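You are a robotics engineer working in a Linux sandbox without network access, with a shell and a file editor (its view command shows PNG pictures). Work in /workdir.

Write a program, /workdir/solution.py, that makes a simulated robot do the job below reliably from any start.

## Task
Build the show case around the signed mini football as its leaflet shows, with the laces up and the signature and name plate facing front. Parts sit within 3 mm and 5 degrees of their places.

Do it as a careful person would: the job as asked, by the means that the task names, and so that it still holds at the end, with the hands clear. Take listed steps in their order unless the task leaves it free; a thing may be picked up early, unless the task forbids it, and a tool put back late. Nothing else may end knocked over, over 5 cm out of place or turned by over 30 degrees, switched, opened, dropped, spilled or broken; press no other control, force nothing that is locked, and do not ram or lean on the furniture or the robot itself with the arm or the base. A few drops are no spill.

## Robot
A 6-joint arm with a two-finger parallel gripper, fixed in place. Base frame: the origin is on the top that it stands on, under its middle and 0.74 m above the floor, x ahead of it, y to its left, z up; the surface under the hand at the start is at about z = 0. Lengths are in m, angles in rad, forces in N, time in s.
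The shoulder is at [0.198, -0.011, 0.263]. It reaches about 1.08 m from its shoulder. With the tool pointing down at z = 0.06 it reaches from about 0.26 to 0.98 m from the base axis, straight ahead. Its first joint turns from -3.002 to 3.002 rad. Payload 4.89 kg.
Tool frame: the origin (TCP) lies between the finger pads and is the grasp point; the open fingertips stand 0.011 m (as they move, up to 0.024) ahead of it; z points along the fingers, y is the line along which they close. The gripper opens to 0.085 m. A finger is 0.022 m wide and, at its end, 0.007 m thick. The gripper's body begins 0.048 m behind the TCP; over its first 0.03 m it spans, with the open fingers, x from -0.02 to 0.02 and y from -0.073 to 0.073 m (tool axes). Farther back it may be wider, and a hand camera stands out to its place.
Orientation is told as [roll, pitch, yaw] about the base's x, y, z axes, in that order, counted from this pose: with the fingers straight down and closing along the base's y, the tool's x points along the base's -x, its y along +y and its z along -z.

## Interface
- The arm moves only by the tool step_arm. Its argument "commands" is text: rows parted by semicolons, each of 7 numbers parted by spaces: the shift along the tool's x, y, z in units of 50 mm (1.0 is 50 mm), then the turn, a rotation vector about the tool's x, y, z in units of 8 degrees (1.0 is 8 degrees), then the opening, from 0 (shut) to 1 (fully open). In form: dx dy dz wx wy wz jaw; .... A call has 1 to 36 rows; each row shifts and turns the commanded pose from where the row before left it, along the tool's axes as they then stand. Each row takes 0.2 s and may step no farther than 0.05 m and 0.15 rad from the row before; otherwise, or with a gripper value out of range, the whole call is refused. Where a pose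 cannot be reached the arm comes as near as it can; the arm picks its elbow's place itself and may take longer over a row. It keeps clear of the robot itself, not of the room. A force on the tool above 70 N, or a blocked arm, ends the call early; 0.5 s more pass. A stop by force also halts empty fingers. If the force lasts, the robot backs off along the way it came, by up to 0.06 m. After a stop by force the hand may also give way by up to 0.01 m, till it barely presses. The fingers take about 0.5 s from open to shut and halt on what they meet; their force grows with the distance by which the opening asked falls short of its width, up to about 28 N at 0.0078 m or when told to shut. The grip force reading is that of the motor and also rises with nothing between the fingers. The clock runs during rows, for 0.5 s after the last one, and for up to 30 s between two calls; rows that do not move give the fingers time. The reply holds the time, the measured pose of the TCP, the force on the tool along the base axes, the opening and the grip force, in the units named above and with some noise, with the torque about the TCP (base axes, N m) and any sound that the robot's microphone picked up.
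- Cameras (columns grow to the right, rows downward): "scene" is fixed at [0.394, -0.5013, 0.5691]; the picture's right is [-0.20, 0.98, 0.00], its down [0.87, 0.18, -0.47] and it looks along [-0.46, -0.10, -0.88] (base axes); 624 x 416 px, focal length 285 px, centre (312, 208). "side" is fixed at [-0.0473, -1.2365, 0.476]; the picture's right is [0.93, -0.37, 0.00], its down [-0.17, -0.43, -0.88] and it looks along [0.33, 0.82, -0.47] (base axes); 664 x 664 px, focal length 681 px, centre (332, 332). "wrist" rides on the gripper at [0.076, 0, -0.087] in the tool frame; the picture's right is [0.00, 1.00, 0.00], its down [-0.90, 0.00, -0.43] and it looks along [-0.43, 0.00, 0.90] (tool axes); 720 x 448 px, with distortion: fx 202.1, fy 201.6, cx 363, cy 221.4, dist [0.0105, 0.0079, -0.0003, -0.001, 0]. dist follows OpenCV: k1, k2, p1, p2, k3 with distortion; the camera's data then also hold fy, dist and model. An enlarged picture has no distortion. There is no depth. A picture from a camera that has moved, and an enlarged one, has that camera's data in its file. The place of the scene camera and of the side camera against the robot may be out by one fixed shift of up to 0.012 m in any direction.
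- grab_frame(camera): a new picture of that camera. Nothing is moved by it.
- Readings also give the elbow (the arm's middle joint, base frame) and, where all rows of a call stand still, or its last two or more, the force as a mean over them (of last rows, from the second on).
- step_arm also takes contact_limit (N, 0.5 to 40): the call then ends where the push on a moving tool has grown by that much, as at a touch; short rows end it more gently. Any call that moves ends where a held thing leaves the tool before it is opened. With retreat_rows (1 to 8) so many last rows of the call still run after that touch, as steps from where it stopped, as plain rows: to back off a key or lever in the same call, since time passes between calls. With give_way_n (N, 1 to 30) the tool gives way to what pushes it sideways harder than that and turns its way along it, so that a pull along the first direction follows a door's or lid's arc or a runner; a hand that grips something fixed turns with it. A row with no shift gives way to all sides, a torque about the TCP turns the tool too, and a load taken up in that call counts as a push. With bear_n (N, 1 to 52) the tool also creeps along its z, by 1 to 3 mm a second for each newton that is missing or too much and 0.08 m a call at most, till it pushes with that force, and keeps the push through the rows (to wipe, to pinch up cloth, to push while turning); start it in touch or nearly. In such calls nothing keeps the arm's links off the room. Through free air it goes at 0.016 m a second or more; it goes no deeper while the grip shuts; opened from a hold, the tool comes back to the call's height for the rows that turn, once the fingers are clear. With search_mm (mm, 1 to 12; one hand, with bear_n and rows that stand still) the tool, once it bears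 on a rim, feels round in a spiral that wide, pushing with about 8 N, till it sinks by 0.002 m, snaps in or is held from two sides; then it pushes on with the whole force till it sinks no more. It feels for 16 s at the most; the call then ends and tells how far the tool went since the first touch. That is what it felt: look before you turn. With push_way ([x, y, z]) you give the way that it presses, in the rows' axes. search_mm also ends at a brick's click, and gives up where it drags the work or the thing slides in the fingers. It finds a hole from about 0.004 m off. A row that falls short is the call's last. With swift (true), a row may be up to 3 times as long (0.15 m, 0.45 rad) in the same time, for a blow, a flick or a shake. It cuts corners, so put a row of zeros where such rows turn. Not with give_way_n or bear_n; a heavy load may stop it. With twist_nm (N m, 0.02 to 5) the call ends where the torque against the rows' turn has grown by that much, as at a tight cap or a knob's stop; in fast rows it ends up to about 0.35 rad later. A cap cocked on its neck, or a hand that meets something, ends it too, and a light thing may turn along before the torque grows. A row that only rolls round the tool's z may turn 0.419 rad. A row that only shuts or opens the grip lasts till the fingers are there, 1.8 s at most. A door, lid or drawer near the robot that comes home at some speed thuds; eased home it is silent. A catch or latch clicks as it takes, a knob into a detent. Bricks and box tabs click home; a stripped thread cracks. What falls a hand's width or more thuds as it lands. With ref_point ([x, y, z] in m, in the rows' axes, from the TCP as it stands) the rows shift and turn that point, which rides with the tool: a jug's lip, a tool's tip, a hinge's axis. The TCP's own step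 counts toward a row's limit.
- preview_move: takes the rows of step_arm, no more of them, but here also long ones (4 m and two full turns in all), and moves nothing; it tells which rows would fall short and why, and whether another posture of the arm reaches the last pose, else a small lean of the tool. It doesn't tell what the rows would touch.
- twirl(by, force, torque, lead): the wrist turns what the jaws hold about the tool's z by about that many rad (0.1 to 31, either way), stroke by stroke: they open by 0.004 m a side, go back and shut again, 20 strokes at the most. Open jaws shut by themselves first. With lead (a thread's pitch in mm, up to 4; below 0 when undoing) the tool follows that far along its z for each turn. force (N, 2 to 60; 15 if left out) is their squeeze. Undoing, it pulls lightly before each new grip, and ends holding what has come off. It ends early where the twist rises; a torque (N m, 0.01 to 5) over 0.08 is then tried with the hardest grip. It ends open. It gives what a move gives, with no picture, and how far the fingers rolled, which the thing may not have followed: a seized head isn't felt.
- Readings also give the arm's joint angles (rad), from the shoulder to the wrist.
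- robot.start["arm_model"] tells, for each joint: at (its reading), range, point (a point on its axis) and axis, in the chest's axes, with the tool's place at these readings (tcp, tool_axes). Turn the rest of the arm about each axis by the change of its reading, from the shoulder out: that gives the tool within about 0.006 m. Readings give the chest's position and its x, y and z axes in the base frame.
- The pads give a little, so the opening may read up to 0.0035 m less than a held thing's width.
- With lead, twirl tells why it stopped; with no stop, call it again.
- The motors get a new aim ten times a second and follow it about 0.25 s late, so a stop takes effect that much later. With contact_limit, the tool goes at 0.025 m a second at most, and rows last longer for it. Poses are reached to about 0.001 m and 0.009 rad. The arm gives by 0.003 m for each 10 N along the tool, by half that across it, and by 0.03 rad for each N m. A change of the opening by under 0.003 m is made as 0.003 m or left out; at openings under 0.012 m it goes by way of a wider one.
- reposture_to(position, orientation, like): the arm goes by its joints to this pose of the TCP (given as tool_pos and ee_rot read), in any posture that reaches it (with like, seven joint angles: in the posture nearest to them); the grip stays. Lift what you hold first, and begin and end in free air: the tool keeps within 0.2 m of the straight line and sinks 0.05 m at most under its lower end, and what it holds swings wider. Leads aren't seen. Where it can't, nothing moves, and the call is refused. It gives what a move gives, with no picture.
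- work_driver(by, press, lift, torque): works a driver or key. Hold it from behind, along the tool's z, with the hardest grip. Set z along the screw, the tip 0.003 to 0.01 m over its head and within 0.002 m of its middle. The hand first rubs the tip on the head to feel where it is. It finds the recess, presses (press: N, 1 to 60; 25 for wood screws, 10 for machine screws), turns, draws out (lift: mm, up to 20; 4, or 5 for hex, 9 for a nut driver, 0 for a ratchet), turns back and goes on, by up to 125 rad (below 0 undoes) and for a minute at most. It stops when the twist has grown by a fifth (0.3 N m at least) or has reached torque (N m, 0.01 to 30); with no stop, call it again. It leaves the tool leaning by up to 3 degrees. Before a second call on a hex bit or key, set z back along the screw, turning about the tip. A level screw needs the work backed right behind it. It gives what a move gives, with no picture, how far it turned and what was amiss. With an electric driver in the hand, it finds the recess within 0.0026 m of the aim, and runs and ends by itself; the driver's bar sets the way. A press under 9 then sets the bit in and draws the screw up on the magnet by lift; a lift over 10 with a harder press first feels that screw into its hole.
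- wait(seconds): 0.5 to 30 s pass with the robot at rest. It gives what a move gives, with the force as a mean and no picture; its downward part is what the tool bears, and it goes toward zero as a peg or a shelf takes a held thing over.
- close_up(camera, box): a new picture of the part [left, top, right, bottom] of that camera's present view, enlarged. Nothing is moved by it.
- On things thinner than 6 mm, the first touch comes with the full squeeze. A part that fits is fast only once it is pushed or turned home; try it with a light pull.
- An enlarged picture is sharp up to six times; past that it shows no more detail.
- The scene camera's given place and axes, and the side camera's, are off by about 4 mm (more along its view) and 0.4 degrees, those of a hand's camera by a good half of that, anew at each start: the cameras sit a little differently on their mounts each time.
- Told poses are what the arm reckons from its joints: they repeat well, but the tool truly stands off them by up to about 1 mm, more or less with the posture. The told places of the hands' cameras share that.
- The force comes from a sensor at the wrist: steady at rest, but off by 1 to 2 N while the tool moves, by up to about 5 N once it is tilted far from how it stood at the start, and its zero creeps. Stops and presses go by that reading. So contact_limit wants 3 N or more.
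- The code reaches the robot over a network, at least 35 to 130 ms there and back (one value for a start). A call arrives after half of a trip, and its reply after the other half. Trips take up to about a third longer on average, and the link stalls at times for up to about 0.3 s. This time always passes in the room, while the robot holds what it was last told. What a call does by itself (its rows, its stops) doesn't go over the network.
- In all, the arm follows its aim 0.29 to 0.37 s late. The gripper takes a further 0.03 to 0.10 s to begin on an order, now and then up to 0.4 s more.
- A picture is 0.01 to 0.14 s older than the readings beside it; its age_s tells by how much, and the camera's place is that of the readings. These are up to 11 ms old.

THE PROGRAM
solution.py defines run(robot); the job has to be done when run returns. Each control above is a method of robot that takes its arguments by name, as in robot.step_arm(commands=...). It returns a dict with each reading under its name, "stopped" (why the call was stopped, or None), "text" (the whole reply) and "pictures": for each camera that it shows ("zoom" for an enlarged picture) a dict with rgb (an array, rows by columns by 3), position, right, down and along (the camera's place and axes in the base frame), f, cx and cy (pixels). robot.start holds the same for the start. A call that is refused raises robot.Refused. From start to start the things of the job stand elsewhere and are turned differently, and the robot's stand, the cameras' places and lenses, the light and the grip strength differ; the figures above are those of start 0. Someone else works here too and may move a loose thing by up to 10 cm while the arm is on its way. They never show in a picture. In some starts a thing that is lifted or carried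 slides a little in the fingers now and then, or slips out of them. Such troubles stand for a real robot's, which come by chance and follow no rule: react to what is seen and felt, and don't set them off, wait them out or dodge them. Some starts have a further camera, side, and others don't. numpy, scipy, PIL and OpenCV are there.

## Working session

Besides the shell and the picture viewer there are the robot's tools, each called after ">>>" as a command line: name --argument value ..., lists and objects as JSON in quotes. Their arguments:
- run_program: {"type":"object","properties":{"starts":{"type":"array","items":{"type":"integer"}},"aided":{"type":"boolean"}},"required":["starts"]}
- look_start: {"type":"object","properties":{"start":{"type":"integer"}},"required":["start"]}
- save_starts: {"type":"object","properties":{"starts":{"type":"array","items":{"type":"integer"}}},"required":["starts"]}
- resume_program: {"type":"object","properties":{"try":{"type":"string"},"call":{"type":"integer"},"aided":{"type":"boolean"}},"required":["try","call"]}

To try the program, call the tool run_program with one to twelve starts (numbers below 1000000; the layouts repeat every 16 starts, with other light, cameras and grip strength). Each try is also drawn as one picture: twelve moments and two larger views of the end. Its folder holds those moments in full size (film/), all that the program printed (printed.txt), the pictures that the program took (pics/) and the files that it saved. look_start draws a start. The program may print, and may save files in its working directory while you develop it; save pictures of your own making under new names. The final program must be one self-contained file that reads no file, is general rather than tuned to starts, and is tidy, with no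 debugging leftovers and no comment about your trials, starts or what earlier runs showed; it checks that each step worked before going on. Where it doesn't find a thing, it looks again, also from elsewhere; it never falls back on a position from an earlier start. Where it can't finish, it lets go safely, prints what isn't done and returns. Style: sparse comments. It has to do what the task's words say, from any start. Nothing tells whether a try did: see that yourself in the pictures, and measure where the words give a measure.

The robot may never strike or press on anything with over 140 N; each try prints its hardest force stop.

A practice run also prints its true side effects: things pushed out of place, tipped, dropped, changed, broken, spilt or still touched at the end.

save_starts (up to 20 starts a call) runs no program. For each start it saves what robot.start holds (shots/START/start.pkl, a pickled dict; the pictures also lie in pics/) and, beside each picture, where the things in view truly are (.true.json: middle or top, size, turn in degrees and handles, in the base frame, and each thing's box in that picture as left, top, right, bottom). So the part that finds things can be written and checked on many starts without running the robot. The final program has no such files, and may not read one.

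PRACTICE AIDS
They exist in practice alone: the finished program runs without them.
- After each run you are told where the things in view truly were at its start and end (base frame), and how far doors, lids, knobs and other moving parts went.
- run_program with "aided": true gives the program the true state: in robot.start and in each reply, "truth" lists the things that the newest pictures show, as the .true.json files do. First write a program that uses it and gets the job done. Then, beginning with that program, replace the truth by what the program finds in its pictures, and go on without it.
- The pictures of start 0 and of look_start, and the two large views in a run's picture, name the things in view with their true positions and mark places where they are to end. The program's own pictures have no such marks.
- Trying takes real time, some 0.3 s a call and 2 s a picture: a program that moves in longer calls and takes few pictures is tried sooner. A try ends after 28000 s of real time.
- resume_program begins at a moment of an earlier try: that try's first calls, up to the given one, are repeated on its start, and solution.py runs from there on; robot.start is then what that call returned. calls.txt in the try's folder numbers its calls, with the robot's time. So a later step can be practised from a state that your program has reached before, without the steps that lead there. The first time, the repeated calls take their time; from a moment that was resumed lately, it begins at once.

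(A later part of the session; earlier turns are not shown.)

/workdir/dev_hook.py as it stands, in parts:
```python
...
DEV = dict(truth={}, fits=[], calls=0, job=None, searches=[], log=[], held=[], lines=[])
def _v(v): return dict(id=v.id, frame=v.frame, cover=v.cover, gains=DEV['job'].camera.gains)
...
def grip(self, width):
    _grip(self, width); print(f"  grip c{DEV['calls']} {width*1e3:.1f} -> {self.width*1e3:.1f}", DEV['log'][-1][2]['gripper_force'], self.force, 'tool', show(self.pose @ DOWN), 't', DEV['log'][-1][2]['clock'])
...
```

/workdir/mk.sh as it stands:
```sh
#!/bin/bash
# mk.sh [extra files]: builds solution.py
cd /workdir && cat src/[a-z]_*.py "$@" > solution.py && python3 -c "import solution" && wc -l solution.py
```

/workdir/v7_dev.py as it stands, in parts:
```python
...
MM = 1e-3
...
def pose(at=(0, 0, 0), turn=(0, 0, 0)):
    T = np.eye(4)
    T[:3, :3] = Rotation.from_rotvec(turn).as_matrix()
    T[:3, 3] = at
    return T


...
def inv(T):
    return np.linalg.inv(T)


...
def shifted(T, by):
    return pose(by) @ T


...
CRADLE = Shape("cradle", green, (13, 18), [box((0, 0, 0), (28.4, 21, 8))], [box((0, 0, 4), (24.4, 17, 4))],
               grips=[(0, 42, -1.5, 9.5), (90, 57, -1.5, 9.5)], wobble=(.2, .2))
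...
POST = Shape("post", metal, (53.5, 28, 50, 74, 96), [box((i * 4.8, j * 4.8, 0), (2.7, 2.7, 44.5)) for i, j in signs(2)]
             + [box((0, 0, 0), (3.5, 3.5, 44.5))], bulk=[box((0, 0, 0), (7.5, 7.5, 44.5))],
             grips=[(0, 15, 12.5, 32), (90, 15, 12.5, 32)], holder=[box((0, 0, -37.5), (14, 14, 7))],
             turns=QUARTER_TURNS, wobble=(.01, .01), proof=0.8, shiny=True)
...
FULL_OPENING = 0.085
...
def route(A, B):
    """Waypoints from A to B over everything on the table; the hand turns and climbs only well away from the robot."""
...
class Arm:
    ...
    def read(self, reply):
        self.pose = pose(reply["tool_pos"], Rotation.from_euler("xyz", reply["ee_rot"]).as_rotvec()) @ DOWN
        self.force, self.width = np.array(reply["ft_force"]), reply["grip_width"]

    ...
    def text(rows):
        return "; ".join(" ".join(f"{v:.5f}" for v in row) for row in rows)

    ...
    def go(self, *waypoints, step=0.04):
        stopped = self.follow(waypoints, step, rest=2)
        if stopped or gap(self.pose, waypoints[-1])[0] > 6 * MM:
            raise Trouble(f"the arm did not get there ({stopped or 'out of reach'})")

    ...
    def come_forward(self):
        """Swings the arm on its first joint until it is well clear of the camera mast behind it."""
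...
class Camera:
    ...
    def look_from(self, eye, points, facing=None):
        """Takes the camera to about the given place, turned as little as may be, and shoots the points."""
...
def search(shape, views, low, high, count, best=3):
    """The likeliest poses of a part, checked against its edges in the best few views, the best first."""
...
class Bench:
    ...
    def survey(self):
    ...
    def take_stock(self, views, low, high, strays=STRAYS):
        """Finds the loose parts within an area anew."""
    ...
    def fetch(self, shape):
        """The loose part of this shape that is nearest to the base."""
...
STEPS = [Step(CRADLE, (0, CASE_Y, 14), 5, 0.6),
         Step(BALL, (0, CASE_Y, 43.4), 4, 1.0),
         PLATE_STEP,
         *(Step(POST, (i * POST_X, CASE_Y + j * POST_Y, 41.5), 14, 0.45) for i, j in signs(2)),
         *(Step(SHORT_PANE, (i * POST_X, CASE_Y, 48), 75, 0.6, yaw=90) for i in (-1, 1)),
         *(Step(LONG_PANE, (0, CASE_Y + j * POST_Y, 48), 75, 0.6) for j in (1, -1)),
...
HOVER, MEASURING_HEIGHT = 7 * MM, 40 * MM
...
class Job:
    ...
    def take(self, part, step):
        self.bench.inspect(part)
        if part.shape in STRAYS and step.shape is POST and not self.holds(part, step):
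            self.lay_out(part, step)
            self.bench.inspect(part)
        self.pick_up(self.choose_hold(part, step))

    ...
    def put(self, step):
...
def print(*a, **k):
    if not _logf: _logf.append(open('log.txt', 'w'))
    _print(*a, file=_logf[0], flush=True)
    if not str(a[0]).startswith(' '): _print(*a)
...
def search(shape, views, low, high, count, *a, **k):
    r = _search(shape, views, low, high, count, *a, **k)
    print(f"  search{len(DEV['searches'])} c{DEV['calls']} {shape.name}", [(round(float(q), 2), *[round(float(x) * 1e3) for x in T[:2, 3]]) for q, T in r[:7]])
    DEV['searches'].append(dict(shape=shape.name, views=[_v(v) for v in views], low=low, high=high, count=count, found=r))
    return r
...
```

```bash
cd /workdir && ./lg 035_start56 190 | grep -v "search.*pane\|search.*lying" | awk '/STOP/&&!f{f=1;n=NR} {a[NR]=$0} END{for(i=n-3;i<n+50;i++)print a[i]}'
```

```text
 fit79 c349 inspect post 0.99 by [-0.7 1. 0.8] [-0.1 -0.1 -0.5] -> [325.3 -847.2 54.3] [-0.1 -0.1 0.2] ERR [0.3 -0.2 0.3] yaw -90.0 tilt 0
 fit80 c368 pick_up post 0.98 by [-0.4 0.1 -0.2] [0.1 0. -0. ] -> [325. -847.1 53.3] [-0. -0.1 0.1] ERR [-0. -0.1 -0.7] yaw -90.0 tilt 0
 grip c370 0.0 -> 14.7 44.0 [-0.8 0.8 1. ] tool [322.3 -847.3 92.4] [0. 11.9 -179.9] t 388.8
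 STOP 372 stopped in row 4: the held thing left the tool; the commanded pose is now the measured one [-0.8, 0.6, 0.3] [0.3197, -0.7506, 0.2099]
 TEXT 372 heard: thud
 TEXT 372 stopped in row 4: the held thing left the tool; the commanded pose is now the measured one
trying again: the arm did not get there (stopped in row 4: the held thing left the tool; the commanded pose is now the measured one)
 grip c373 10.0 -> 10.0 0.0 [-0.8 0.5 0.4] tool [319.7 -750.6 209.9] [0.1 11.9 -179.9] t 395.3
 search11 c380 post [(0.23, 274, -741), (0.17, 370, -739), (0.16, 233, -781), (0.16, 245, -782), (0.16, 310, -798), (0.0, 421, -896), (0.0, 456, -859)]
 fit81 c386 inspect lying post 0.94 by [-0.2 0.4 0.8] [-0.5 0.2 -0. ] -> [289.4 -772.3 17.3] [-0.5 0.2 116.2] ERR [0.4 -0.3 0.3] yaw 92.0 tilt 90
 fit82 c389 pick_up lying post 0.97 by [0.3 0.1 -0.9] [0.1 -0.1 0. ] -> [289.2 -772.1 16.4] [-0.4 0.1 116.3] ERR [0.2 -0.1 -0.6] yaw 92.0 tilt 90
 grip c391 0.0 -> 14.7 44.2 [-0.3 0.8 0.6] tool [283. -759.8 37.1] [-0.4 -11.9 116.4] t 437.6
 fit83 c394 measure_held lying post 0.94 by [0.1 -0.6 0.8] [-0. -0.2 0. ] -> [274.3 -781.6 71.3] [0.1 -0.2 -89.8] ERR [0.3 -0.6 0.3] yaw 172.0 tilt 90 slid -0.8 0 [0.94 0.94 0.77]
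 settle True 4 calls, off [-0.05 0.03 -0.13] max 0.07 tilt [-0.3 -2.9 -0.3]
 feel c406 to 48.4 -> False went 9.1 [(-0.5, 0.0, 0.2), (-0.8, 0.3, 0.0), (-0.9, 0.4, 0.2)] rel [-0.2 -0.1 11.8] [-0.2 0. 0. ]
 feel c416 to 36.1 -> True went 11.3 [(-0.5, 0.3, 0.3), (-0.7, 1.3, 2.8), (-0.5, -0.7, 6.6)] rel [0.3 0.1 0.4] [-0.2 -0.2 0. ]
 grip c417 24.7 -> 24.8 0.0 [-0.7 -0.1 0.4] tool [275.7 -794.9 37. ] [-0.2 -11.9 -89.9] t 472.4
 fit86 c429 inspect lying post 1.00 by [-0.4 0.6 0.9] [1.1 0.1 0.1] -> [275.6 -780.8 17.8] [0.9 -0. -89.8] ERR [0.6 0.2 0.8] yaw 99.0 tilt 90
trying again: no way to grip the lying post
 search17 c451 post [(0.29, 225, -847), (0.26, 384, -648), (0.24, 357, -610), (0.23, 319, -784), (0.19, 241, -787), (0.18, 272, -748), (0.16, 223, -786)]
 fit87 c462 inspect lying post 0.97 by [-0.5 0.1 0.8] [-0.7 0.1 0. ] -> [275.4 -781. 17.3] [-0.7 0.1 90.2] ERR [0.4 -0. 0.3] yaw 99.0 tilt 90
 fit88 c465 pick_up lying post 0.96 by [0.2 -0.2 -0.5] [0. 0.1 -0.2] -> [275.6 -780.9 16.8] [-0.6 0.1 90. ] ERR [0.6 0.1 -0.2] yaw 99.0 tilt 90
 grip c467 0.0 -> 14.7 43.8 [-0.2 0.9 0.5] tool [275.7 -815.6 35.2] [0.5 -0.2 -89.8] t 521.0
 STOP 468 stopped in row 7: the held thing left the tool; the commanded pose is now the measured one [-0.1, 0.5, -0.1] [0.2749, -0.815, 0.0711]
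 TEXT 468 stopped in row 7: the held thing left the tool; the commanded pose is now the measured one
trying again: the arm did not get there (stopped in row 7: the held thing left the tool; the commanded pose is now the measured one)
 grip c469 10.0 -> 10.0 0.0 [-0.3 0.5 -0.3] tool [275. -815. 71.1] [0.6 -0.2 -89.8] t 524.3
 search23 c476 post [(0.28, 225, -847), (0.24, 319, -784), (0.21, 397, -651), (0.21, 357, -610), (0.2, 273, -749), (0.19, 314, -676), (0.18, 240, -785)]
 fit89 c487 inspect lying post 0.98 by [-0.2 0.1 0.4] [-0.6 0.1 0. ] -> [274.5 -781.8 16.9] [-0.6 0.1 90.4] ERR [-0.5 0.2 -0.1] yaw 100.0 tilt 90
 fit90 c490 pick_up lying post 1.00 by [-0.2 -0.2 -0. ] [0. 0.1 -0.2] -> [274.7 -782. 16.9] [-0.6 0.2 90.1] ERR [-0.3 -0. -0.1] yaw 100.0 tilt 90
 grip c492 0.0 -> 15.2 44.0 [-0.3 0.9 1. ] tool [274.6 -815.5 35.8] [0.5 -0.3 -89.8] t 565.3
 fit91 c495 measure_held lying post 0.93 by [-0.5 0.1 0.2] [-0. -0.4 -0. ] -> [344.7 -710.3 70.1] [-0.3 0.1 90.1] ERR [-0.3 -0.3 0.1] yaw -53.0 tilt 90 slid 0.0 0 [0.93 0.93 0.93]
 STOP 496 stopped in row 6: the force on the tool changed by as much as was asked; the commanded pose now lies on the row's line, as far along as the tool got [-1.4, 0.5, -0.6] [0.3441, -0.7
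 TEXT 496 stopped in row 6: the force on the tool changed by as much as was asked; the commanded pose now lies on the row's line, as far along as the tool got
 fit94 c497 measure_held lying post 0.80 by [-0. -0.4 0.3] [0. -0. 0.] -> [343.8 -710. 54.5] [-0.2 0.1 90.2] ERR [-0.2 0. 0.5] yaw -51.0 tilt 90 slid -0.3 0 [0.8 0.77 0.89]
 fit97 c499 measure_held lying post 0.94 by [0.1 0.1 0.1] [-0. -0.2 -0. ] -> [344.6 -710.4 71.2] [0.2 0.1 90.2] ERR [-0.4 -0.4 0.2] yaw -32.0 tilt 90 slid 0.0 0 [0.94 0.94 0.94]
 STOP 500 stopped in row 7: the force on the tool changed by as much as was asked; the commanded pose now lies on the row's line, as far along as the tool got [-1.7, 0.7, 0.6] [0.3438, -0.74
 TEXT 500 stopped in row 7: the force on the tool changed by as much as was asked; the commanded pose now lies on the row's line, as far along as the tool got
 fit100 c501 measure_held lying post 0.93 by [-0.1 0.3 -0.3] [-0. 0. -0.] -> [343.7 -711.1 49.3] [0.1 0.1 90.2] ERR [-0.3 -0.1 0.3] yaw -35.0 tilt 90 slid 0.3 0 [0.93 0.93 0.93]
 fit103 c503 measure_held lying post 0.95 by [0.1 -0.1 0. ] [-0. -0. -0.] -> [344.9 -711.7 70.3] [-0.2 0.4 90.1] ERR [-0.1 0.3 0.3] yaw -42.0 tilt 90 slid 0.0 0 [0.95 0.95 0.95]
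 STOP 504 stopped in row 7: the force on the tool changed by as much as was asked; the commanded pose now lies on the row's line, as far along as the tool got [-0.8, 0.2, 1.5] [0.3444, -0.74
 TEXT 504 stopped in row 7: the force on the tool changed by as much as was asked; the commanded pose now lies on the row's line, as far along as the tool got
 fit106 c505 measure_held lying post 0.89 by [0.1 -0.2 0.4] [-0. -0. -0.] -> [344.1 -711.3 49.8] [0. -0.3 90.1] ERR [0.1 -0.3 0.8] yaw -61.0 tilt 91 slid -0.4 0 [0.89 0.89 0.91]
 fit109 c507 measure_held lying post 0.93 by [0.1 0.2 -0.4] [-0. -0. -0.] -> [344.9 -710.4 70.1] [0.1 -0.2 90.1] ERR [-0.1 -0.4 0.1] yaw -56.0 tilt 91 slid 0.5 0 [0.93 0.93 0.93]
 STOP 508 stopped in row 7: the force on the tool changed by as much as was asked; the commanded pose now lies on the row's line, as far along as the tool got [-1.2, 0.2, 0.9] [0.3444, -0.74
 TEXT 508 stopped in row 7: the force on the tool changed by as much as was asked; the commanded pose now lies on the row's line, as far along as the tool got
 fit112 c509 measure_held lying post 0.92 by [-0.2 0.1 0. ] [-0. -0. -0.] -> [344.5 -711. 49.4] [0. -0.3 90.1] ERR [0.5 0. 0.4] yaw -60.0 tilt 91 slid -0.0 0 [0.92 0.92 0.92]
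 fit115 c511 measure_held lying post 0.93 by [0. -0.6 -0.1] [-0. 0. -0.] -> [344.3 -710.4 70.2] [0.1 -0.2 90.1] ERR [0.3 -0.4 0.2] yaw -57.0 tilt 91 slid 0.0 0 [0.93 0.93 0.93]
 STOP 512 stopped in row 6: the force on the tool changed by as much as was asked; the commanded pose now lies on the row's line, as far along as the tool got [-0.2, 0.8, -0.6] [0.3451, -0.7
 TEXT 512 stopped in row 6: the force on the tool changed by as much as was asked; the commanded pose now lies on the row's line, as far along as the tool got
 fit118 c513 measure_held lying post 0.81 by [0. 0.3 0.1] [-0. -0. -0.] -> [345.1 -711. 53.8] [-0.4 0.1 90. ] ERR [0.1 -0. -0.2] yaw -72.0 tilt 91 slid -0.1 0 [0.81 0.81 0.8 ]
 fit121 c515 measure_held lying post 0.93 by [0.1 -0.1 -0. ] [-0. -0.1 -0. ] -> [345.1 -710.8 70.3] [-0.4 0.2 90. ] ERR [0.1 0.2 0.3] yaw -74.0 tilt 91 slid 0.1 0 [0.93 0.93 0.93]
 STOP 516 stopped in row 7: the force on the tool changed by as much as was asked; the commanded pose now lies on the row's line, as far along as the tool got [-0.7, 0.7, 0.5] [0.3445, -0.74
```

```bash
cd /workdir && python3 - <<'E'
import glob,re,os,pickle,collections
import numpy as np
n=0; chk=collections.defaultdict(list)
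for d in sorted(glob.glob('runs/0[1-3]*')):
    if not os.path.exists(d+'/log.txt') or d[5:8] in('028','031','032','033','030','029','027','026'): continue
    L=open(d+'/log.txt').read().splitlines(); grips=sum(' grip ' in l and ' 0.0 ->' in l for l in L)
    if grips<3: continue
    n+=1; name=None
    for i,l in enumerate(L):
        m=re.match(r'\s+fit\d+ c\d+ (take|pick_up) (.*?) [01]\.\d\d by',l)
        if m: name=m.group(2)
        m=re.match(r'\s+fit\d+ c\d+ check (.*?) ([01]\.\d\d) by',l)
        if m and d[5:8]>='022': chk[m.group(1),'ERR' in l].append(float(m.group(2)))
        if ' grip ' in l and ' 0.0 ->' in l: g=l
        if 'STOP' in l and 'left the tool' in l:
            p0=np.array([float(x) for x in re.search(r'tool \[(.*?)\]',g).group(1).split()]); t0=float(g.split()[-1])
            p=np.array(eval(l[l.rindex('['):]))*1e3; t1=[float(x.split()[-1]) for x in L[i:i+8] if ' grip ' in x]
            print(d[5:],name,'moved',np.round(p-p0),'after',round(t1[0]-t0-1.5,1) if t1 else None,'s')
print(n,'runs')
for k,v in chk.items(): print(k,len(v),np.sort(v)[:8])
E
```

```text
015_start6 post moved [-49. 144. 106.] after 5.0 s
017_start2 short pane moved [ 2.  1. 56.] after 2.0 s
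017_start2 lid moved [ 5.  1. 48.] after 1.9 s
017_start2 lid moved [172. -19. 336.] after 39.0 s
017_start6 lid moved [   3. -347.  278.] after 11.9 s
018_start12 lid moved [13.  1. 51.] after 1.9 s
018_start3 lid moved [28.  2. 86.] after 2.9 s
018_start4 post moved [-37. 267.  54.] after 6.3 s
024_start12 post moved [-46.  60. 120.] after 4.5 s
025_start15 lid moved [ 3. -1. 37.] after 1.5 s
025_start33 post moved [-0.  0. 44.] after 1.6 s
025_start33 post moved [  4.  26. 119.] after 4.2 s
025_start36 cradle moved [-0. -0. 51.] after 2.4 s
025_start42 short pane moved [ 1.  0. 72.] after 2.4 s
025_start44 post moved [-1.  0. 47.] after 1.9 s
034_start46 short pane moved [ 1.  1. 71.] after 2.8 s
035_start54 post moved [-36. 286.  53.] after 6.2 s
035_start56 post moved [ -3.  97. 118.] after 5.0 s
035_start56 lying post moved [-1.  1. 36.] after 1.8 s
035_start57 name plate moved [ 0. -0. 48.] after 2.1 s
035_start58 name plate moved [-0.  0. 43.] after 1.6 s
43 runs
('cradle', True) 27 [0.97 0.97 0.98 0.98 0.98 0.98 0.98 0.98]
('football', True) 27 [0.73 0.73 0.74 0.74 0.75 0.75 0.75 0.75]
('name plate', True) 25 [0.77 0.77 0.8  0.81 0.87 0.9  0.9  0.91]
('post', True) 105 [0.92 0.92 0.93 0.93 0.93 0.93 0.94 0.94]
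('short pane', True) 48 [0.8  0.81 0.82 0.82 0.85 0.86 0.86 0.88]
('long pane', True) 46 [0.86 0.86 0.86 0.87 0.88 0.88 0.88 0.89]
('lid', True) 23 [0.73 0.74 0.74 0.75 0.78 0.79 0.8  0.81]
('post', False) 1 [0.52]
```

```bash
cd /workdir && python3 - <<'E'
import glob,re,os,pickle,collections
import numpy as np
S=collections.defaultdict(list); N=collections.Counter()
for d in sorted(glob.glob('runs/0[1-3]*')):
    if not os.path.exists(d+'/log.txt') or d[5:8] in('028','031','032','033','030','029','027','026') or d[5:8]<'020': continue
    L=open(d+'/log.txt').read().splitlines(); first=False; ev=[]
    for l in L:
        if ' grip ' in l and ' 0.0 ->' in l: first=True; F=float(l.split()[5])
        m=re.match(r'\s+fit\d+ c\d+ measure_held (.*?) ([01]\.\d\d) by.* slid (\S+)',l)
        if m and first:
            first=False; N[m.group(1)]+=1
            if abs(float(m.group(3)))>1.5: S[m.group(1)].append(float(m.group(3))); ev.append(m.group(1)[:5]+m.group(3))
        if 'STOP' in l and 'left the tool' in l: ev.append('OUT')
    print(d[5:],F,ev)
for k in N: print(k,N[k],sorted(S[k]))
E
grep -h "tips\|POST = \|grips=\[(0, 15" runs/015_start6/solution.py runs/018_start4/solution.py runs/024_start12/solution.py | cut -c1-150
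```

```text
022_start13 34.8 ['short1.6']
023_start7 20.1 []
024_start12 21.3 ['post11.4', 'OUT', 'post1.9']
025_start14 20.6 []
025_start15 27.9 ['name 3.6', 'post2.3', 'OUT']
025_start33 33.6 ['OUT', 'OUT', 'post3.7']
025_start34 35.8 []
025_start35 39.1 []
025_start36 33.2 ['OUT', 'cradl4.4', 'short-1.6']
025_start38 33.2 []
025_start39 21.9 []
025_start41 22.9 []
025_start42 29.7 ['post1.9', 'OUT']
025_start43 42.9 []
025_start44 40.7 ['post1.7', 'OUT']
034_start46 36.9 ['post13.5', 'OUT']
035_start47 23.1 []
035_start48 20.4 []
035_start49 33.4 []
035_start50 42.1 []
035_start52 24.1 []
035_start53 24.1 []
035_start54 22.9 ['OUT', 'short2.6']
035_start55 37.8 ['name 4.2', 'short3.9']
035_start56 44.0 ['OUT', 'OUT']
035_start57 43.8 ['OUT', 'long 12.5']
035_start58 30.6 ['OUT', 'post1.7', 'long 2.8']
035_start59 30.8 ['footb8.9']
cradle 27 [4.4]
football 27 [8.9]
name plate 28 [3.6, 4.2]
post 105 [1.7, 1.7, 1.9, 1.9, 2.3, 3.7, 11.4, 13.5]
short pane 53 [-1.6, 1.6, 2.6, 3.9]
long pane 46 [2.8, 12.5]
lid 23 []
lying post 2 []
    `grips` are (turn about z, width, height of the fingertips, depth between the pads), all in millimetres.
POST = Shape("post", metal, (53.5, 25), [box((i * 4.8, j * 4.8, 0), (2.7, 2.7, 44.5)) for i, j in signs(2)]
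             grips=[(0, 15, 20, 24), (90, 15, 20, 24)], holder=[box((0, 0, -37.5), (14, 14, 7))], turns=QUARTER_TURNS)
    """How far the fingertips stand ahead of the TCP."""
    `grips` are (turn about z, width, height of the fingertips, depth between the pads), all in millimetres.
POST = Shape("post", metal, (53.5, 28, 50, 74, 96), [box((i * 4.8, j * 4.8, 0), (2.7, 2.7, 44.5)) for i, j in signs(2)]
             grips=[(0, 15, 12.5, 32), (90, 15, 12.5, 32)], holder=[box((0, 0, -37.5), (14, 14, 7))],
    """How far the fingertips stand ahead of the TCP."""
    `grips` are (turn about z, width, height of the fingertips, depth between the pads), all in millimetres.
POST = Shape("post", metal, (53.5, 28, 50, 74, 96), [box((i * 4.8, j * 4.8, 0), (2.7, 2.7, 44.5)) for i, j in signs(2)]
             grips=[(0, 15, 12.5, 32), (90, 15, 12.5, 32)], holder=[box((0, 0, -37.5), (14, 14, 7))],
    """How far the fingertips stand ahead of the TCP."""
```

```bash
cd /workdir && cat > dev_drop.py <<'E'

# ---- practice only: parts are let go on their way, and pictures are kept of how they land
def drop(self, step, s):
    hold, arm = self.hold, self.arm
    goal = shifted(self.bench.base.pose @ hold.place, (step.entry + MEASURING_HEIGHT) * Z) @ inv(hold.in_hand)
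    rows = arm.rows(route(arm.pose, goal), .04, .14)
    k = int(s * len(rows)); rows = (rows + [[0] * 7] * 2)[:k + 3]
    for r in rows[k:]: r[6] = (hold.width + 6 * MM) / FULL_OPENING
    arm.jaw = rows[-1][6]
    for i in range(0, len(rows), 36): arm.read(arm.robot.step_arm(commands=arm.text(rows[i:i + 36])))
    return k
def ring(self, middle):
    views = []
    grid = np.array(list(itertools.product((-.16, 0, .16), (-.16, 0, .16), (0, 0.06)))) + np.r_[middle[:2], 0]
    for a in np.radians([20, 140, 260]):
        with contextlib.suppress(NoViewpoint):
            views.append(self.camera.look_from(np.r_[middle[:2] + .1 * np.array([math.cos(a), math.sin(a)]), .37], grid))
    return views
def build(self):
    self.arm.come_forward(); self.bench.survey(); rng = np.random.default_rng(int(self.camera.gains[0] * 1e6)); DEV['drops'] = []
    def record(step, part):
        self.hold = None; at = self.arm.pose[:3, 3].copy(); c = DEV['calls']
        self.arm.go(shifted(self.arm.pose, .035 * Z)); views = ring(self, at)
        DEV['drops'].append(dict(shape=step.shape.name, call=c, views=[_v(v) for v in views], at=at, truth=DEV['truth'].get(DEV['calls']),
                                 parts=[(p.shape.name, p.pose, p.built_in, p.holder) for p in self.bench.parts if p is not part], boards=self.bench.boards, fixtures=list(self.bench.fixtures)))
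        return views, at[:2] - .17, at[:2] + .17
    for step in STEPS[:7]:
        try:
            part = self.bench.fetch(step.shape); self.take(part, step)
            if step.shape is CRADLE:
                drop(self, step, rng.uniform(.1, .95)); part.pose = self.arm.pose @ self.hold.in_hand
                self.bench.take_stock(*record(step, part))
                part = self.bench.fetch(step.shape); self.take(part, step)
            if step.shape is POST:
                drop(self, step, rng.uniform(.1, .95)); record(step, part); self.bench.parts.remove(part)
            else: self.put(step)
        except Trouble as t:
            print('trouble', step.shape.name, t); self.hold = None; self.arm.grip(.05); self.arm.go(shifted(self.arm.pose, .05 * Z))
            if part in self.bench.parts and step.shape is POST: self.bench.parts.remove(part)
Job.build = build
E
./mk.sh dev_hook.py dev_drop.py; cat data.py dv.py
```

```text
1474 solution.py
from dv import *
import functools
SH={s.name:s for s in (BOARD,BASE,CRADLE,BALL,PLATE,POST,SHORT_PANE,LONG_PANE,LID)}
NAMES = {"show case base": BASE, "ball cradle": CRADLE, "signed mini football": BALL, "grooved post": POST, "long clear pane": LONG_PANE,
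         "short clear pane": SHORT_PANE, "show case lid": LID, "name plate": PLATE, "pane board": BOARD, "football board": BOARD}
class Run:
    def __init__(s,d):
        s.d=d if '/' in d else sorted(glob.glob(f'/workdir/runs/{d}'))[-1]; s.D=pickle.load(open(s.d+'/dev.pkl','rb')); s.name=os.path.basename(s.d)
        s.z=sorted(glob.glob(f"{s.d}/pics/*_zoom.png"),key=lambda f:int(os.path.basename(f).split('_')[0]))
        s.ids=[int(l.split()[0]) for l in open(s.d+'/calls.txt') if 'close_up' in l]
        s.fits=s.D['fits']; s.gains=s.fits[-1]['views'][0]['gains'] if s.fits else np.ones(3)
    def view(s,v,gains=None):
        w=View(loadpic(s.z[s.ids.index(v['id'])]),v['gains'] if gains is None else gains,cover=v['cover']); w.frame=v['frame']; return w
    def views(s,f): return [s.view(v) for v in f['views']]
    def scan(s):
        V=[s.view(v,s.gains) for v in s.D['scan']]
        return V
def runs(pat): return [Run(d) for d in sorted(glob.glob('/workdir/runs/'+pat),key=lambda d:int(d.split('start')[1]))]
import glob,json,pickle,os,sys
exec(''.join(open(f).read() for f in sorted(glob.glob('/workdir/src/[a-z]_*.py'))))
np.set_printoptions(precision=2,suppress=True,linewidth=200)
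def show(T): return f"{np.round(T[:3,3]*1e3,2)} {np.round(np.degrees(Rotation.from_matrix(T[:3,:3]).as_euler('xyz')),2)}"
def draw(view,items,sc=1,gain=1.0):
    im=np.clip(view.rgb*gain,0,255).astype(np.uint8)[...,::-1].copy()
    im=cv2.resize(im,None,fx=sc,fy=sc,interpolation=cv2.INTER_CUBIC)
    for shape,T in items:
        e=Edges(shape,T,view,.6*MM)
        if not e.count: continue
        o,s=e.peaks(max(.4*MM,e.pixel)); uv=(view.project(e.points)+.5)*sc-.5
        for p,oo,ss in zip(uv,o,s):
            ok=abs(oo)<max(.35*MM,.8*e.pixel) and ss>.2
            cv2.circle(im,tuple(np.rint(p*16).astype(int)),20,(0,255,0) if ok else (0,0,255),-1,cv2.LINE_AA,4)
    return im
def tile(ims,cols,out='/workdir/pics/m.png',sc=1):
    ims=[cv2.resize(i,None,fx=sc,fy=sc,interpolation=cv2.INTER_AREA) for i in ims] if sc!=1 else ims
    h=max(i.shape[0] for i in ims); w=max(i.shape[1] for i in ims); rows=-(-len(ims)//cols)
    M=np.zeros((rows*h,cols*w,3),np.uint8)
    for k,i in enumerate(ims): M[k//cols*h:k//cols*h+i.shape[0],k%cols*w:k%cols*w+i.shape[1]]=i if i.ndim==3 else i[...,None]
    cv2.imwrite(out,M)
def loadpic(f):
    d={k:(np.array(v) if isinstance(v,list) else v) for k,v in json.load(open(f[:-4]+'.json')).items()}
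    d['rgb']=cv2.imread(f)[...,::-1].copy(); return d
```

>>> run_program --starts '[47]' --aided true

```text
start 47: the program ran to its end; ended at 498 s after 311 calls; force stops 0; side effects: none; picture: runs/036_start47/film.png
truly, at the start (base frame, m): show case base middle [0.312, -0.459, 0.011], turned 81.0 degrees; ball cradle middle [0.18, -0.347, 0.012], turned -65.0 degrees; signed mini football middle [0.342, -0.274, 0.035], turned -95.0 degrees; grooved post middle [0.225, -0.735, 0.054], turned -90.0 degrees; grooved post middle [0.225, -0.797, 0.054], turned -90.0 degrees; grooved post middle [0.325, -0.735, 0.054], turned -90.0 degrees; grooved post middle [0.325, -0.797, 0.054], turned -90.0 degrees; long clear pane middle [0.363, -0.633, 0.046], turned -90.0 degrees; short clear pane middle [0.189, -0.633, 0.046], turned -90.0 degrees; short clear pane middle [0.305, -0.633, 0.046], turned -90.0 degrees; long clear pane middle [0.247, -0.633, 0.046], turned -90.0 degrees; show case lid middle [0.229, -0.137, 0.025], turned -95.0 degrees; name plate middle [0.351, -0.139, 0.022], turned -95.0 degrees; pane board middle [0.275, -0.695, 0.012], turned -90.0 degrees; football board middle [0.277, -0.193, 0.009], turned -95.0 degrees; leaflet middle [0.563, -0.388, 0.133], turned -86.0 degrees
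truly, at the end (base frame, m): show case base middle [0.312, -0.459, 0.011], turned 81.0 degrees; ball cradle middle [0.209, -0.387, 0.021], turned -112.0 degrees; signed mini football middle [0.302, -0.458, 0.043], turned 81.0 degrees; grooved post middle [0.208, -0.616, 0.052], turned -85.0 degrees; grooved post middle [0.215, -0.669, 0.017], turned -170.0 degrees; grooved post middle [0.332, -0.566, 0.025], turned 81.0 degrees; grooved post middle [0.301, -0.696, 0.025], turned 90.0 degrees; long clear pane middle [0.363, -0.633, 0.046], turned -90.0 degrees; short clear pane middle [0.186, -0.633, 0.046], turned -90.0 degrees; short clear pane middle [0.305, -0.633, 0.046], turned -90.0 degrees; long clear pane middle [0.247, -0.633, 0.046], turned -90.0 degrees; show case lid middle [0.229, -0.137, 0.025], turned -95.0 degrees; name plate middle [0.372, -0.469, 0.027], turned 81.0 degrees; pane board middle [0.275, -0.695, 0.012], turned -90.0 degrees; leaflet middle [0.563, -0.388, 0.133], turned -86.0 degrees; red t-shirt middle [0.403, -0.991, 0.032], its own corners (two of the hem, then the upper outer ends) [[0.324, -0.995, 0.001], [0.396, -0.987, 0.001], [0.452, -1.089, 0.001], [0.348, -0.914, 0.001]], the middle of its top edge [0.487, -1.014, 0.005], 20% lying open
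trouble cradle no cradle is to be seen
trouble football the football is not in its place
the show case is built
```

>>> run_program --starts '[48,49,52,54,55,56,58]' --aided true

```text
start 48: the program ran to its end; ended at 418 s after 361 calls; force stops 0; side effects: none; picture: runs/037_start48/film.png
truly, at the start (base frame, m): show case base middle [0.204, -0.512, 0.011], turned -91.0 degrees; ball cradle middle [0.234, -0.335, 0.017], turned -105.0 degrees; signed mini football middle [0.367, -0.329, 0.035], turned -90.0 degrees; grooved post middle [0.225, -0.785, 0.054], turned -90.0 degrees; grooved post middle [0.225, -0.847, 0.054], turned -90.0 degrees; grooved post middle [0.325, -0.785, 0.054], turned -90.0 degrees; grooved post middle [0.325, -0.847, 0.054], turned -90.0 degrees; long clear pane middle [0.363, -0.683, 0.046], turned -90.0 degrees; short clear pane middle [0.189, -0.683, 0.046], turned -90.0 degrees; short clear pane middle [0.305, -0.683, 0.046], turned -90.0 degrees; long clear pane middle [0.247, -0.683, 0.046], turned -90.0 degrees; show case lid middle [0.243, -0.203, 0.025], turned -90.0 degrees; name plate middle [0.365, -0.194, 0.022], turned -90.0 degrees; football board middle [0.295, -0.255, 0.009], turned -90.0 degrees; leaflet middle [0.55, -0.51, 0.133], turned -95.0 degrees; pane board middle [0.275, -0.745, 0.012], turned -90.0 degrees
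truly, at the end (base frame, m): show case base middle [0.204, -0.512, 0.011], turned -91.0 degrees; ball cradle middle [0.214, -0.512, 0.025], turned -91.0 degrees; signed mini football middle [0.214, -0.513, 0.054], turned -91.0 degrees; grooved post middle [0.225, -0.785, 0.054], turned -90.0 degrees; grooved post middle [0.225, -0.847, 0.054], turned -90.0 degrees; grooved post middle [0.26, -0.451, 0.053], turned -91.0 degrees; grooved post middle [0.278, -0.607, 0.03], turned -143.0 degrees; long clear pane middle [0.363, -0.683, 0.046], turned -90.0 degrees; short clear pane middle [0.189, -0.683, 0.046], turned -90.0 degrees; short clear pane middle [0.306, -0.684, 0.046], turned -90.0 degrees; long clear pane middle [0.247, -0.683, 0.046], turned -90.0 degrees; show case lid middle [0.243, -0.203, 0.025], turned -90.0 degrees; name plate middle [0.145, -0.511, 0.027], turned -91.0 degrees; pane board middle [0.275, -0.745, 0.012], turned -90.0 degrees; leaflet middle [0.55, -0.51, 0.133], turned -95.0 degrees; football board middle [0.295, -0.255, 0.009], turned -90.0 degrees
the show case is built

start 49: the program ran to its end; ended at 434 s after 284 calls; force stops 0; side effects: none; picture: runs/037_start49/film.png
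truly, at the start (base frame, m): show case base middle [0.206, -0.451, 0.011], turned 101.0 degrees; ball cradle middle [0.19, -0.304, 0.017], turned -127.0 degrees; signed mini football middle [0.365, -0.262, 0.035], turned -83.0 degrees; grooved post middle [0.225, -0.735, 0.054], turned -90.0 degrees; grooved post middle [0.225, -0.797, 0.054], turned -90.0 degrees; grooved post middle [0.325, -0.735, 0.054], turned -90.0 degrees; grooved post middle [0.325, -0.797, 0.054], turned -90.0 degrees; long clear pane middle [0.364, -0.633, 0.046], turned -90.0 degrees; short clear pane middle [0.19, -0.633, 0.046], turned -90.0 degrees; short clear pane middle [0.306, -0.633, 0.046], turned -90.0 degrees; long clear pane middle [0.248, -0.633, 0.046], turned -90.0 degrees; show case lid middle [0.226, -0.151, 0.025], turned -83.0 degrees; name plate middle [0.346, -0.128, 0.022], turned -83.0 degrees; pane board middle [0.275, -0.695, 0.012], turned -90.0 degrees
truly, at the end (base frame, m): show case base middle [0.206, -0.451, 0.011], turned 101.0 degrees; ball cradle middle [0.196, -0.453, 0.025], turned -78.0 degrees; signed mini football middle [0.196, -0.452, 0.054], turned 101.0 degrees; grooved post middle [0.225, -0.735, 0.054], turned -90.0 degrees; grooved post middle [0.225, -0.797, 0.054], turned -90.0 degrees; grooved post middle [0.325, -0.735, 0.054], turned -90.0 degrees; grooved post middle [0.325, -0.797, 0.054], turned -90.0 degrees; long clear pane middle [0.364, -0.633, 0.046], turned -90.0 degrees; short clear pane middle [0.19, -0.633, 0.046], turned -90.0 degrees; short clear pane middle [0.306, -0.633, 0.046], turned -90.0 degrees; long clear pane middle [0.248, -0.633, 0.046], turned -90.0 degrees; show case lid middle [0.226, -0.151, 0.025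], turned -83.0 degrees; name plate middle [0.265, -0.439, 0.027], turned 101.0 degrees; red t-shirt middle [0.403, -0.991, 0.032], its own corners (two of the hem, then the upper outer ends) [[0.324, -0.995, 0.001], [0.397, -0.987, 0.001], [0.453, -1.089, 0.001], [0.349, -0.914, 0.001]], the middle of its top edge [0.487, -1.013, 0.005], 20% lying open; pane board middle [0.275, -0.695, 0.012], turned -90.0 degrees
trouble post the post is not where it was
stopped: the arm did not get there (out of reach); not built in: cradle, football, name plate, post, post, post, post, short pane, short pane, long pane, long pane, lid

start 52: the program ran to its end; ended at 535 s after 397 calls; force stops 0; side effects: none; picture: runs/037_start52/film.png
truly, at the start (base frame, m): show case base middle [0.233, -0.518, 0.011], turned -90.0 degrees; ball cradle middle [0.088, -0.641, 0.008], turned 32.0 degrees; signed mini football middle [0.378, -0.329, 0.035], turned -79.0 degrees; grooved post middle [0.225, -0.785, 0.054], turned -90.0 degrees; grooved post middle [0.225, -0.847, 0.054], turned -90.0 degrees; grooved post middle [0.325, -0.785, 0.054], turned -90.0 degrees; grooved post middle [0.325, -0.847, 0.054], turned -90.0 degrees; long clear pane middle [0.363, -0.683, 0.046], turned -90.0 degrees; short clear pane middle [0.189, -0.683, 0.046], turned -90.0 degrees; short clear pane middle [0.305, -0.683, 0.046], turned -90.0 degrees; long clear pane middle [0.247, -0.683, 0.046], turned -90.0 degrees; show case lid middle [0.233, -0.227, 0.025], turned -79.0 degrees; name plate middle [0.351, -0.197, 0.022], turned -79.0 degrees; leaflet middle [0.571, -0.514, 0.133], turned -90.0 degrees; football board middle [0.293, -0.269, 0.009], turned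 -79.0 degrees; yellow towel middle [0.404, 0.025, 0.023], its own corners [[0.306, -0.022, 0.003], [0.431, 0.007, 0.003], [0.474, 0.111, 0.003], [0.266, 0.035, 0.003]], 26% lying open
truly, at the end (base frame, m): show case base middle [0.233, -0.518, 0.011], turned -90.0 degrees; ball cradle middle [0.198, -0.562, 0.03], turned 68.0 degrees; signed mini football middle [0.248, -0.522, 0.043], turned -76.0 degrees; grooved post middle [0.18, -0.516, 0.039], turned -180.0 degrees; grooved post middle [0.293, -0.766, 0.017], turned -80.0 degrees; grooved post middle [0.241, -0.428, 0.008], turned -94.0 degrees; grooved post middle [0.325, -0.847, 0.054], turned -90.0 degrees; long clear pane middle [0.363, -0.683, 0.046], turned -90.0 degrees; short clear pane middle [0.189, -0.683, 0.046], turned -90.0 degrees; short clear pane middle [0.305, -0.683, 0.046], turned -90.0 degrees; long clear pane middle [0.247, -0.683, 0.046], turned -90.0 degrees; show case lid middle [0.233, -0.227, 0.025], turned -79.0 degrees; name plate middle [0.172, -0.518, 0.027], turned -90.0 degrees; pane board middle [0.275, -0.745, 0.012], turned -90.0 degrees; red t-shirt middle [0.403, -1.041, 0.032], its own corners (two of the hem, then the upper outer ends) [[0.324, -1.045, 0.001], [0.396, -1.037, 0.001], [0.452, -1.139, 0.001], [0.348, -0.964, 0.001]], the middle of its top edge [0.487, -1.064, 0.005], 20% lying open
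trouble cradle no cradle is to be seen
trouble football the football is not in its place
trouble post no way to grip the lying post
the show case is built

start 54: the program ran to its end; ended at 470 s after 341 calls; force stops 0; side effects: none; picture: runs/037_start54/film.png
truly, at the start (base frame, m): show case base middle [0.233, -0.403, 0.011], turned -97.0 degrees; ball cradle middle [0.081, -0.232, 0.008], turned 20.0 degrees; signed mini football middle [0.347, -0.23, 0.035], turned -90.0 degrees; grooved post middle [0.225, -0.685, 0.054], turned -90.0 degrees; grooved post middle [0.225, -0.747, 0.054], turned -90.0 degrees; grooved post middle [0.325, -0.685, 0.054], turned -90.0 degrees; grooved post middle [0.325, -0.747, 0.054], turned -90.0 degrees; long clear pane middle [0.364, -0.583, 0.046], turned -90.0 degrees; short clear pane middle [0.19, -0.583, 0.046], turned -90.0 degrees; short clear pane middle [0.306, -0.583, 0.046], turned -90.0 degrees; long clear pane middle [0.248, -0.583, 0.046], turned -90.0 degrees; show case lid middle [0.223, -0.103, 0.025], turned -90.0 degrees; name plate middle [0.345, -0.095, 0.022], turned -90.0 degrees; pane board middle [0.275, -0.645, 0.012], turned -90.0 degrees
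truly, at the end (base frame, m): show case base middle [0.233, -0.403, 0.011], turned -97.0 degrees; ball cradle middle [0.242, -0.405, 0.025], turned -97.0 degrees; signed mini football middle [0.242, -0.405, 0.054], turned -97.0 degrees; grooved post middle [0.225, -0.685, 0.054], turned -90.0 degrees; grooved post middle [0.374, -0.337, 0.008], turned 77.0 degrees; grooved post middle [0.325, -0.685, 0.054], turned -90.0 degrees; grooved post middle [0.275, -0.718, 0.017], turned 0.0 degrees; long clear pane middle [0.364, -0.583, 0.046], turned -90.0 degrees; short clear pane middle [0.19, -0.583, 0.046], turned -90.0 degrees; short clear pane middle [0.306, -0.583, 0.046], turned -90.0 degrees; long clear pane middle [0.248, -0.583, 0.046], turned -90.0 degrees; show case lid middle [0.223, -0.103, 0.025], turned -90.0 degrees; name plate middle [0.345, -0.095, 0.022], turned -90.0 degrees; red t-shirt middle [0.403, -0.941, 0.032], its own corners (two of the hem, then the upper outer ends) [[0.324, -0.945, 0.001], [0.397, -0.937, 0.001], [0.453, -1.039, 0.001], [0.349, -0.864, 0.001]], the middle of its top edge [0.487, -0.963, 0.005], 20% lying open; pane board middle [0.275, -0.645, 0.012], turned -90.0 degrees
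trouble name plate no way to grip the name plate
trouble post no way to grip the lying post
stopped: the arm did not get there (out of reach); not built in: cradle, football, name plate, post, post, post, post, short pane, short pane, long pane, long pane, lid

start 55: the program ran to its end; ended at 470 s after 313 calls; force stops 0; side effects: none; picture: runs/037_start55/film.png
truly, at the start (base frame, m): show case base middle [0.264, -0.412, 0.011], turned -9.0 degrees; ball cradle middle [0.051, -0.53, 0.008], turned 160.0 degrees; signed mini football middle [0.363, -0.218, 0.035], turned -83.0 degrees; grooved post middle [0.225, -0.685, 0.054], turned -90.0 degrees; grooved post middle [0.225, -0.747, 0.054], turned -90.0 degrees; grooved post middle [0.325, -0.685, 0.054], turned -90.0 degrees; grooved post middle [0.325, -0.747, 0.054], turned -90.0 degrees; long clear pane middle [0.364, -0.583, 0.046], turned -90.0 degrees; short clear pane middle [0.19, -0.583, 0.046], turned -90.0 degrees; short clear pane middle [0.306, -0.583, 0.046], turned -90.0 degrees; long clear pane middle [0.248, -0.583, 0.046], turned -90.0 degrees; show case lid middle [0.225, -0.107, 0.025], turned -83.0 degrees; name plate middle [0.345, -0.084, 0.022], turned -83.0 degrees; leaflet middle [0.531, -0.357, 0.133], turned -89.0 degrees; football board middle [0.283, -0.152, 0.009], turned -83.0 degrees
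truly, at the end (base frame, m): show case base middle [0.264, -0.412, 0.011], turned -9.0 degrees; ball cradle middle [0.209, -0.455, 0.03], turned 167.0 degrees; signed mini football middle [0.266, -0.402, 0.043], turned -9.0 degrees; grooved post middle [0.213, -0.581, 0.054], turned -93.0 degrees; grooved post middle [0.214, -0.417, 0.067], turned -96.0 degrees; grooved post middle [0.325, -0.685, 0.054], turned -90.0 degrees; grooved post middle [0.312, -0.496, 0.03], turned -96.0 degrees; long clear pane middle [0.364, -0.583, 0.046], turned -90.0 degrees; short clear pane middle [0.19, -0.583, 0.046], turned -90.0 degrees; short clear pane middle [0.306, -0.583, 0.046], turned -90.0 degrees; long clear pane middle [0.248, -0.583, 0.046], turned -90.0 degrees; show case lid middle [0.225, -0.107, 0.025], turned -83.0 degrees; name plate middle [0.268, -0.492, 0.021], turned 24.0 degrees; leaflet middle [0.531, -0.357, 0.133], turned -89.0 degrees; pane board middle [0.275, -0.645, 0.012], turned -90.0 degrees; red t-shirt middle [0.403, -0.941, 0.032], its own corners (two of the hem, then the upper outer ends) [[0.324, -0.945, 0.001], [0.397, -0.937, 0.001], [0.453, -1.039, 0.001], [0.349, -0.864, 0.001]], the middle of its top edge [0.487, -0.963, 0.005], 20% lying open
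trouble cradle no cradle is to be seen
trouble football the football is not in its place
trouble name plate the name plate does not go in
trouble post the post is not where it was
the show case is built

start 56: the program ran to its end; ended at 437 s after 392 calls; force stops 0; side effects: none; picture: runs/037_start56/film.png
truly, at the start (base frame, m): show case base middle [0.285, -0.523, 0.011], turned -1.0 degrees; ball cradle middle [0.141, -0.483, 0.008], turned 103.0 degrees; signed mini football middle [0.339, -0.372, 0.035], turned -98.0 degrees; grooved post middle [0.225, -0.785, 0.054], turned -90.0 degrees; grooved post middle [0.225, -0.847, 0.054], turned -90.0 degrees; grooved post middle [0.325, -0.785, 0.054], turned -90.0 degrees; grooved post middle [0.325, -0.847, 0.054], turned -90.0 degrees; long clear pane middle [0.363, -0.683, 0.046], turned -90.0 degrees; short clear pane middle [0.189, -0.683, 0.046], turned -90.0 degrees; short clear pane middle [0.305, -0.683, 0.046], turned -90.0 degrees; long clear pane middle [0.247, -0.683, 0.046], turned -90.0 degrees; show case lid middle [0.235, -0.228, 0.025], turned -98.0 degrees; name plate middle [0.357, -0.238, 0.022], turned -98.0 degrees; football board middle [0.279, -0.287, 0.009], turned -98.0 degrees; pane board middle [0.275, -0.745, 0.012], turned -90.0 degrees; leaflet middle [0.542, -0.453, 0.133], turned -92.0 degrees
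truly, at the end (base frame, m): show case base middle [0.285, -0.523, 0.011], turned -1.0 degrees; ball cradle middle [0.285, -0.513, 0.025], turned 0.0 degrees; signed mini football middle [0.285, -0.513, 0.054], turned 0.0 degrees; grooved post middle [0.225, -0.785, 0.054], turned -89.0 degrees; grooved post middle [0.237, -0.812, 0.054], turned -90.0 degrees; grooved post middle [0.325, -0.785, 0.054], turned -90.0 degrees; grooved post middle [0.361, -0.515, 0.03], turned 4.0 degrees; long clear pane middle [0.363, -0.683, 0.046], turned -90.0 degrees; short clear pane middle [0.189, -0.683, 0.046], turned -90.0 degrees; short clear pane middle [0.305, -0.683, 0.046], turned -90.0 degrees; long clear pane middle [0.247, -0.683, 0.046], turned -90.0 degrees; show case lid middle [0.235, -0.228, 0.025], turned -98.0 degrees; name plate middle [0.283, -0.583, 0.027], turned -1.0 degrees; pane board middle [0.275, -0.745, 0.012], turned -90.0 degrees; red t-shirt middle [0.403, -1.041, 0.032], its own corners (two of the hem, then the upper outer ends) [[0.324, -1.045, 0.001], [0.396, -1.037, 0.001], [0.452, -1.139, 0.001], [0.348, -0.964, 0.001]], the middle of its top edge [0.487, -1.064, 0.005], 20% lying open; leaflet middle [0.542, -0.453, 0.133], turned -92.0 degrees
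the show case is built

start 58: the program ran to its end; ended at 458 s after 377 calls; force stops 0; side effects: none; picture: runs/037_start58/film.png
truly, at the start (base frame, m): show case base middle [0.239, -0.458, 0.011], turned -92.0 degrees; ball cradle middle [0.171, -0.304, 0.017], turned -22.0 degrees; signed mini football middle [0.36, -0.287, 0.035], turned -94.0 degrees; grooved post middle [0.225, -0.735, 0.054], turned -90.0 degrees; grooved post middle [0.225, -0.797, 0.054], turned -90.0 degrees; grooved post middle [0.325, -0.735, 0.054], turned -90.0 degrees; grooved post middle [0.325, -0.797, 0.054], turned -90.0 degrees; long clear pane middle [0.363, -0.633, 0.046], turned -90.0 degrees; short clear pane middle [0.189, -0.633, 0.046], turned -90.0 degrees; short clear pane middle [0.305, -0.633, 0.046], turned -90.0 degrees; long clear pane middle [0.247, -0.633, 0.046], turned -90.0 degrees; show case lid middle [0.244, -0.152, 0.025], turned -94.0 degrees; name plate middle [0.367, -0.152, 0.022], turned -94.0 degrees; pane board middle [0.275, -0.695, 0.012], turned -90.0 degrees
truly, at the end (base frame, m): show case base middle [0.239, -0.458, 0.011], turned -92.0 degrees; ball cradle middle [0.181, -0.452, 0.03], turned 104.0 degrees; signed mini football middle [0.242, -0.457, 0.043], turned -92.0 degrees; grooved post middle [0.223, -0.592, 0.017], turned 87.0 degrees; grooved post middle [0.258, -0.844, 0.014], turned -90.0 degrees; grooved post middle [0.325, -0.735, 0.054], turned -90.0 degrees; grooved post middle [0.277, -0.553, 0.026], turned 174.0 degrees; long clear pane middle [0.363, -0.633, 0.046], turned -90.0 degrees; short clear pane middle [0.186, -0.633, 0.046], turned -90.0 degrees; short clear pane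 middle [0.305, -0.633, 0.046], turned -90.0 degrees; long clear pane middle [0.244, -0.633, 0.046], turned -90.0 degrees; show case lid middle [0.245, -0.152, 0.025], turned -94.0 degrees; name plate middle [0.18, -0.453, 0.051], turned -92.0 degrees
trouble cradle no cradle is to be seen
trouble football the football is not in its place
trouble name plate the name plate does not go in
trouble post the post is not where it was
the show case is built
```

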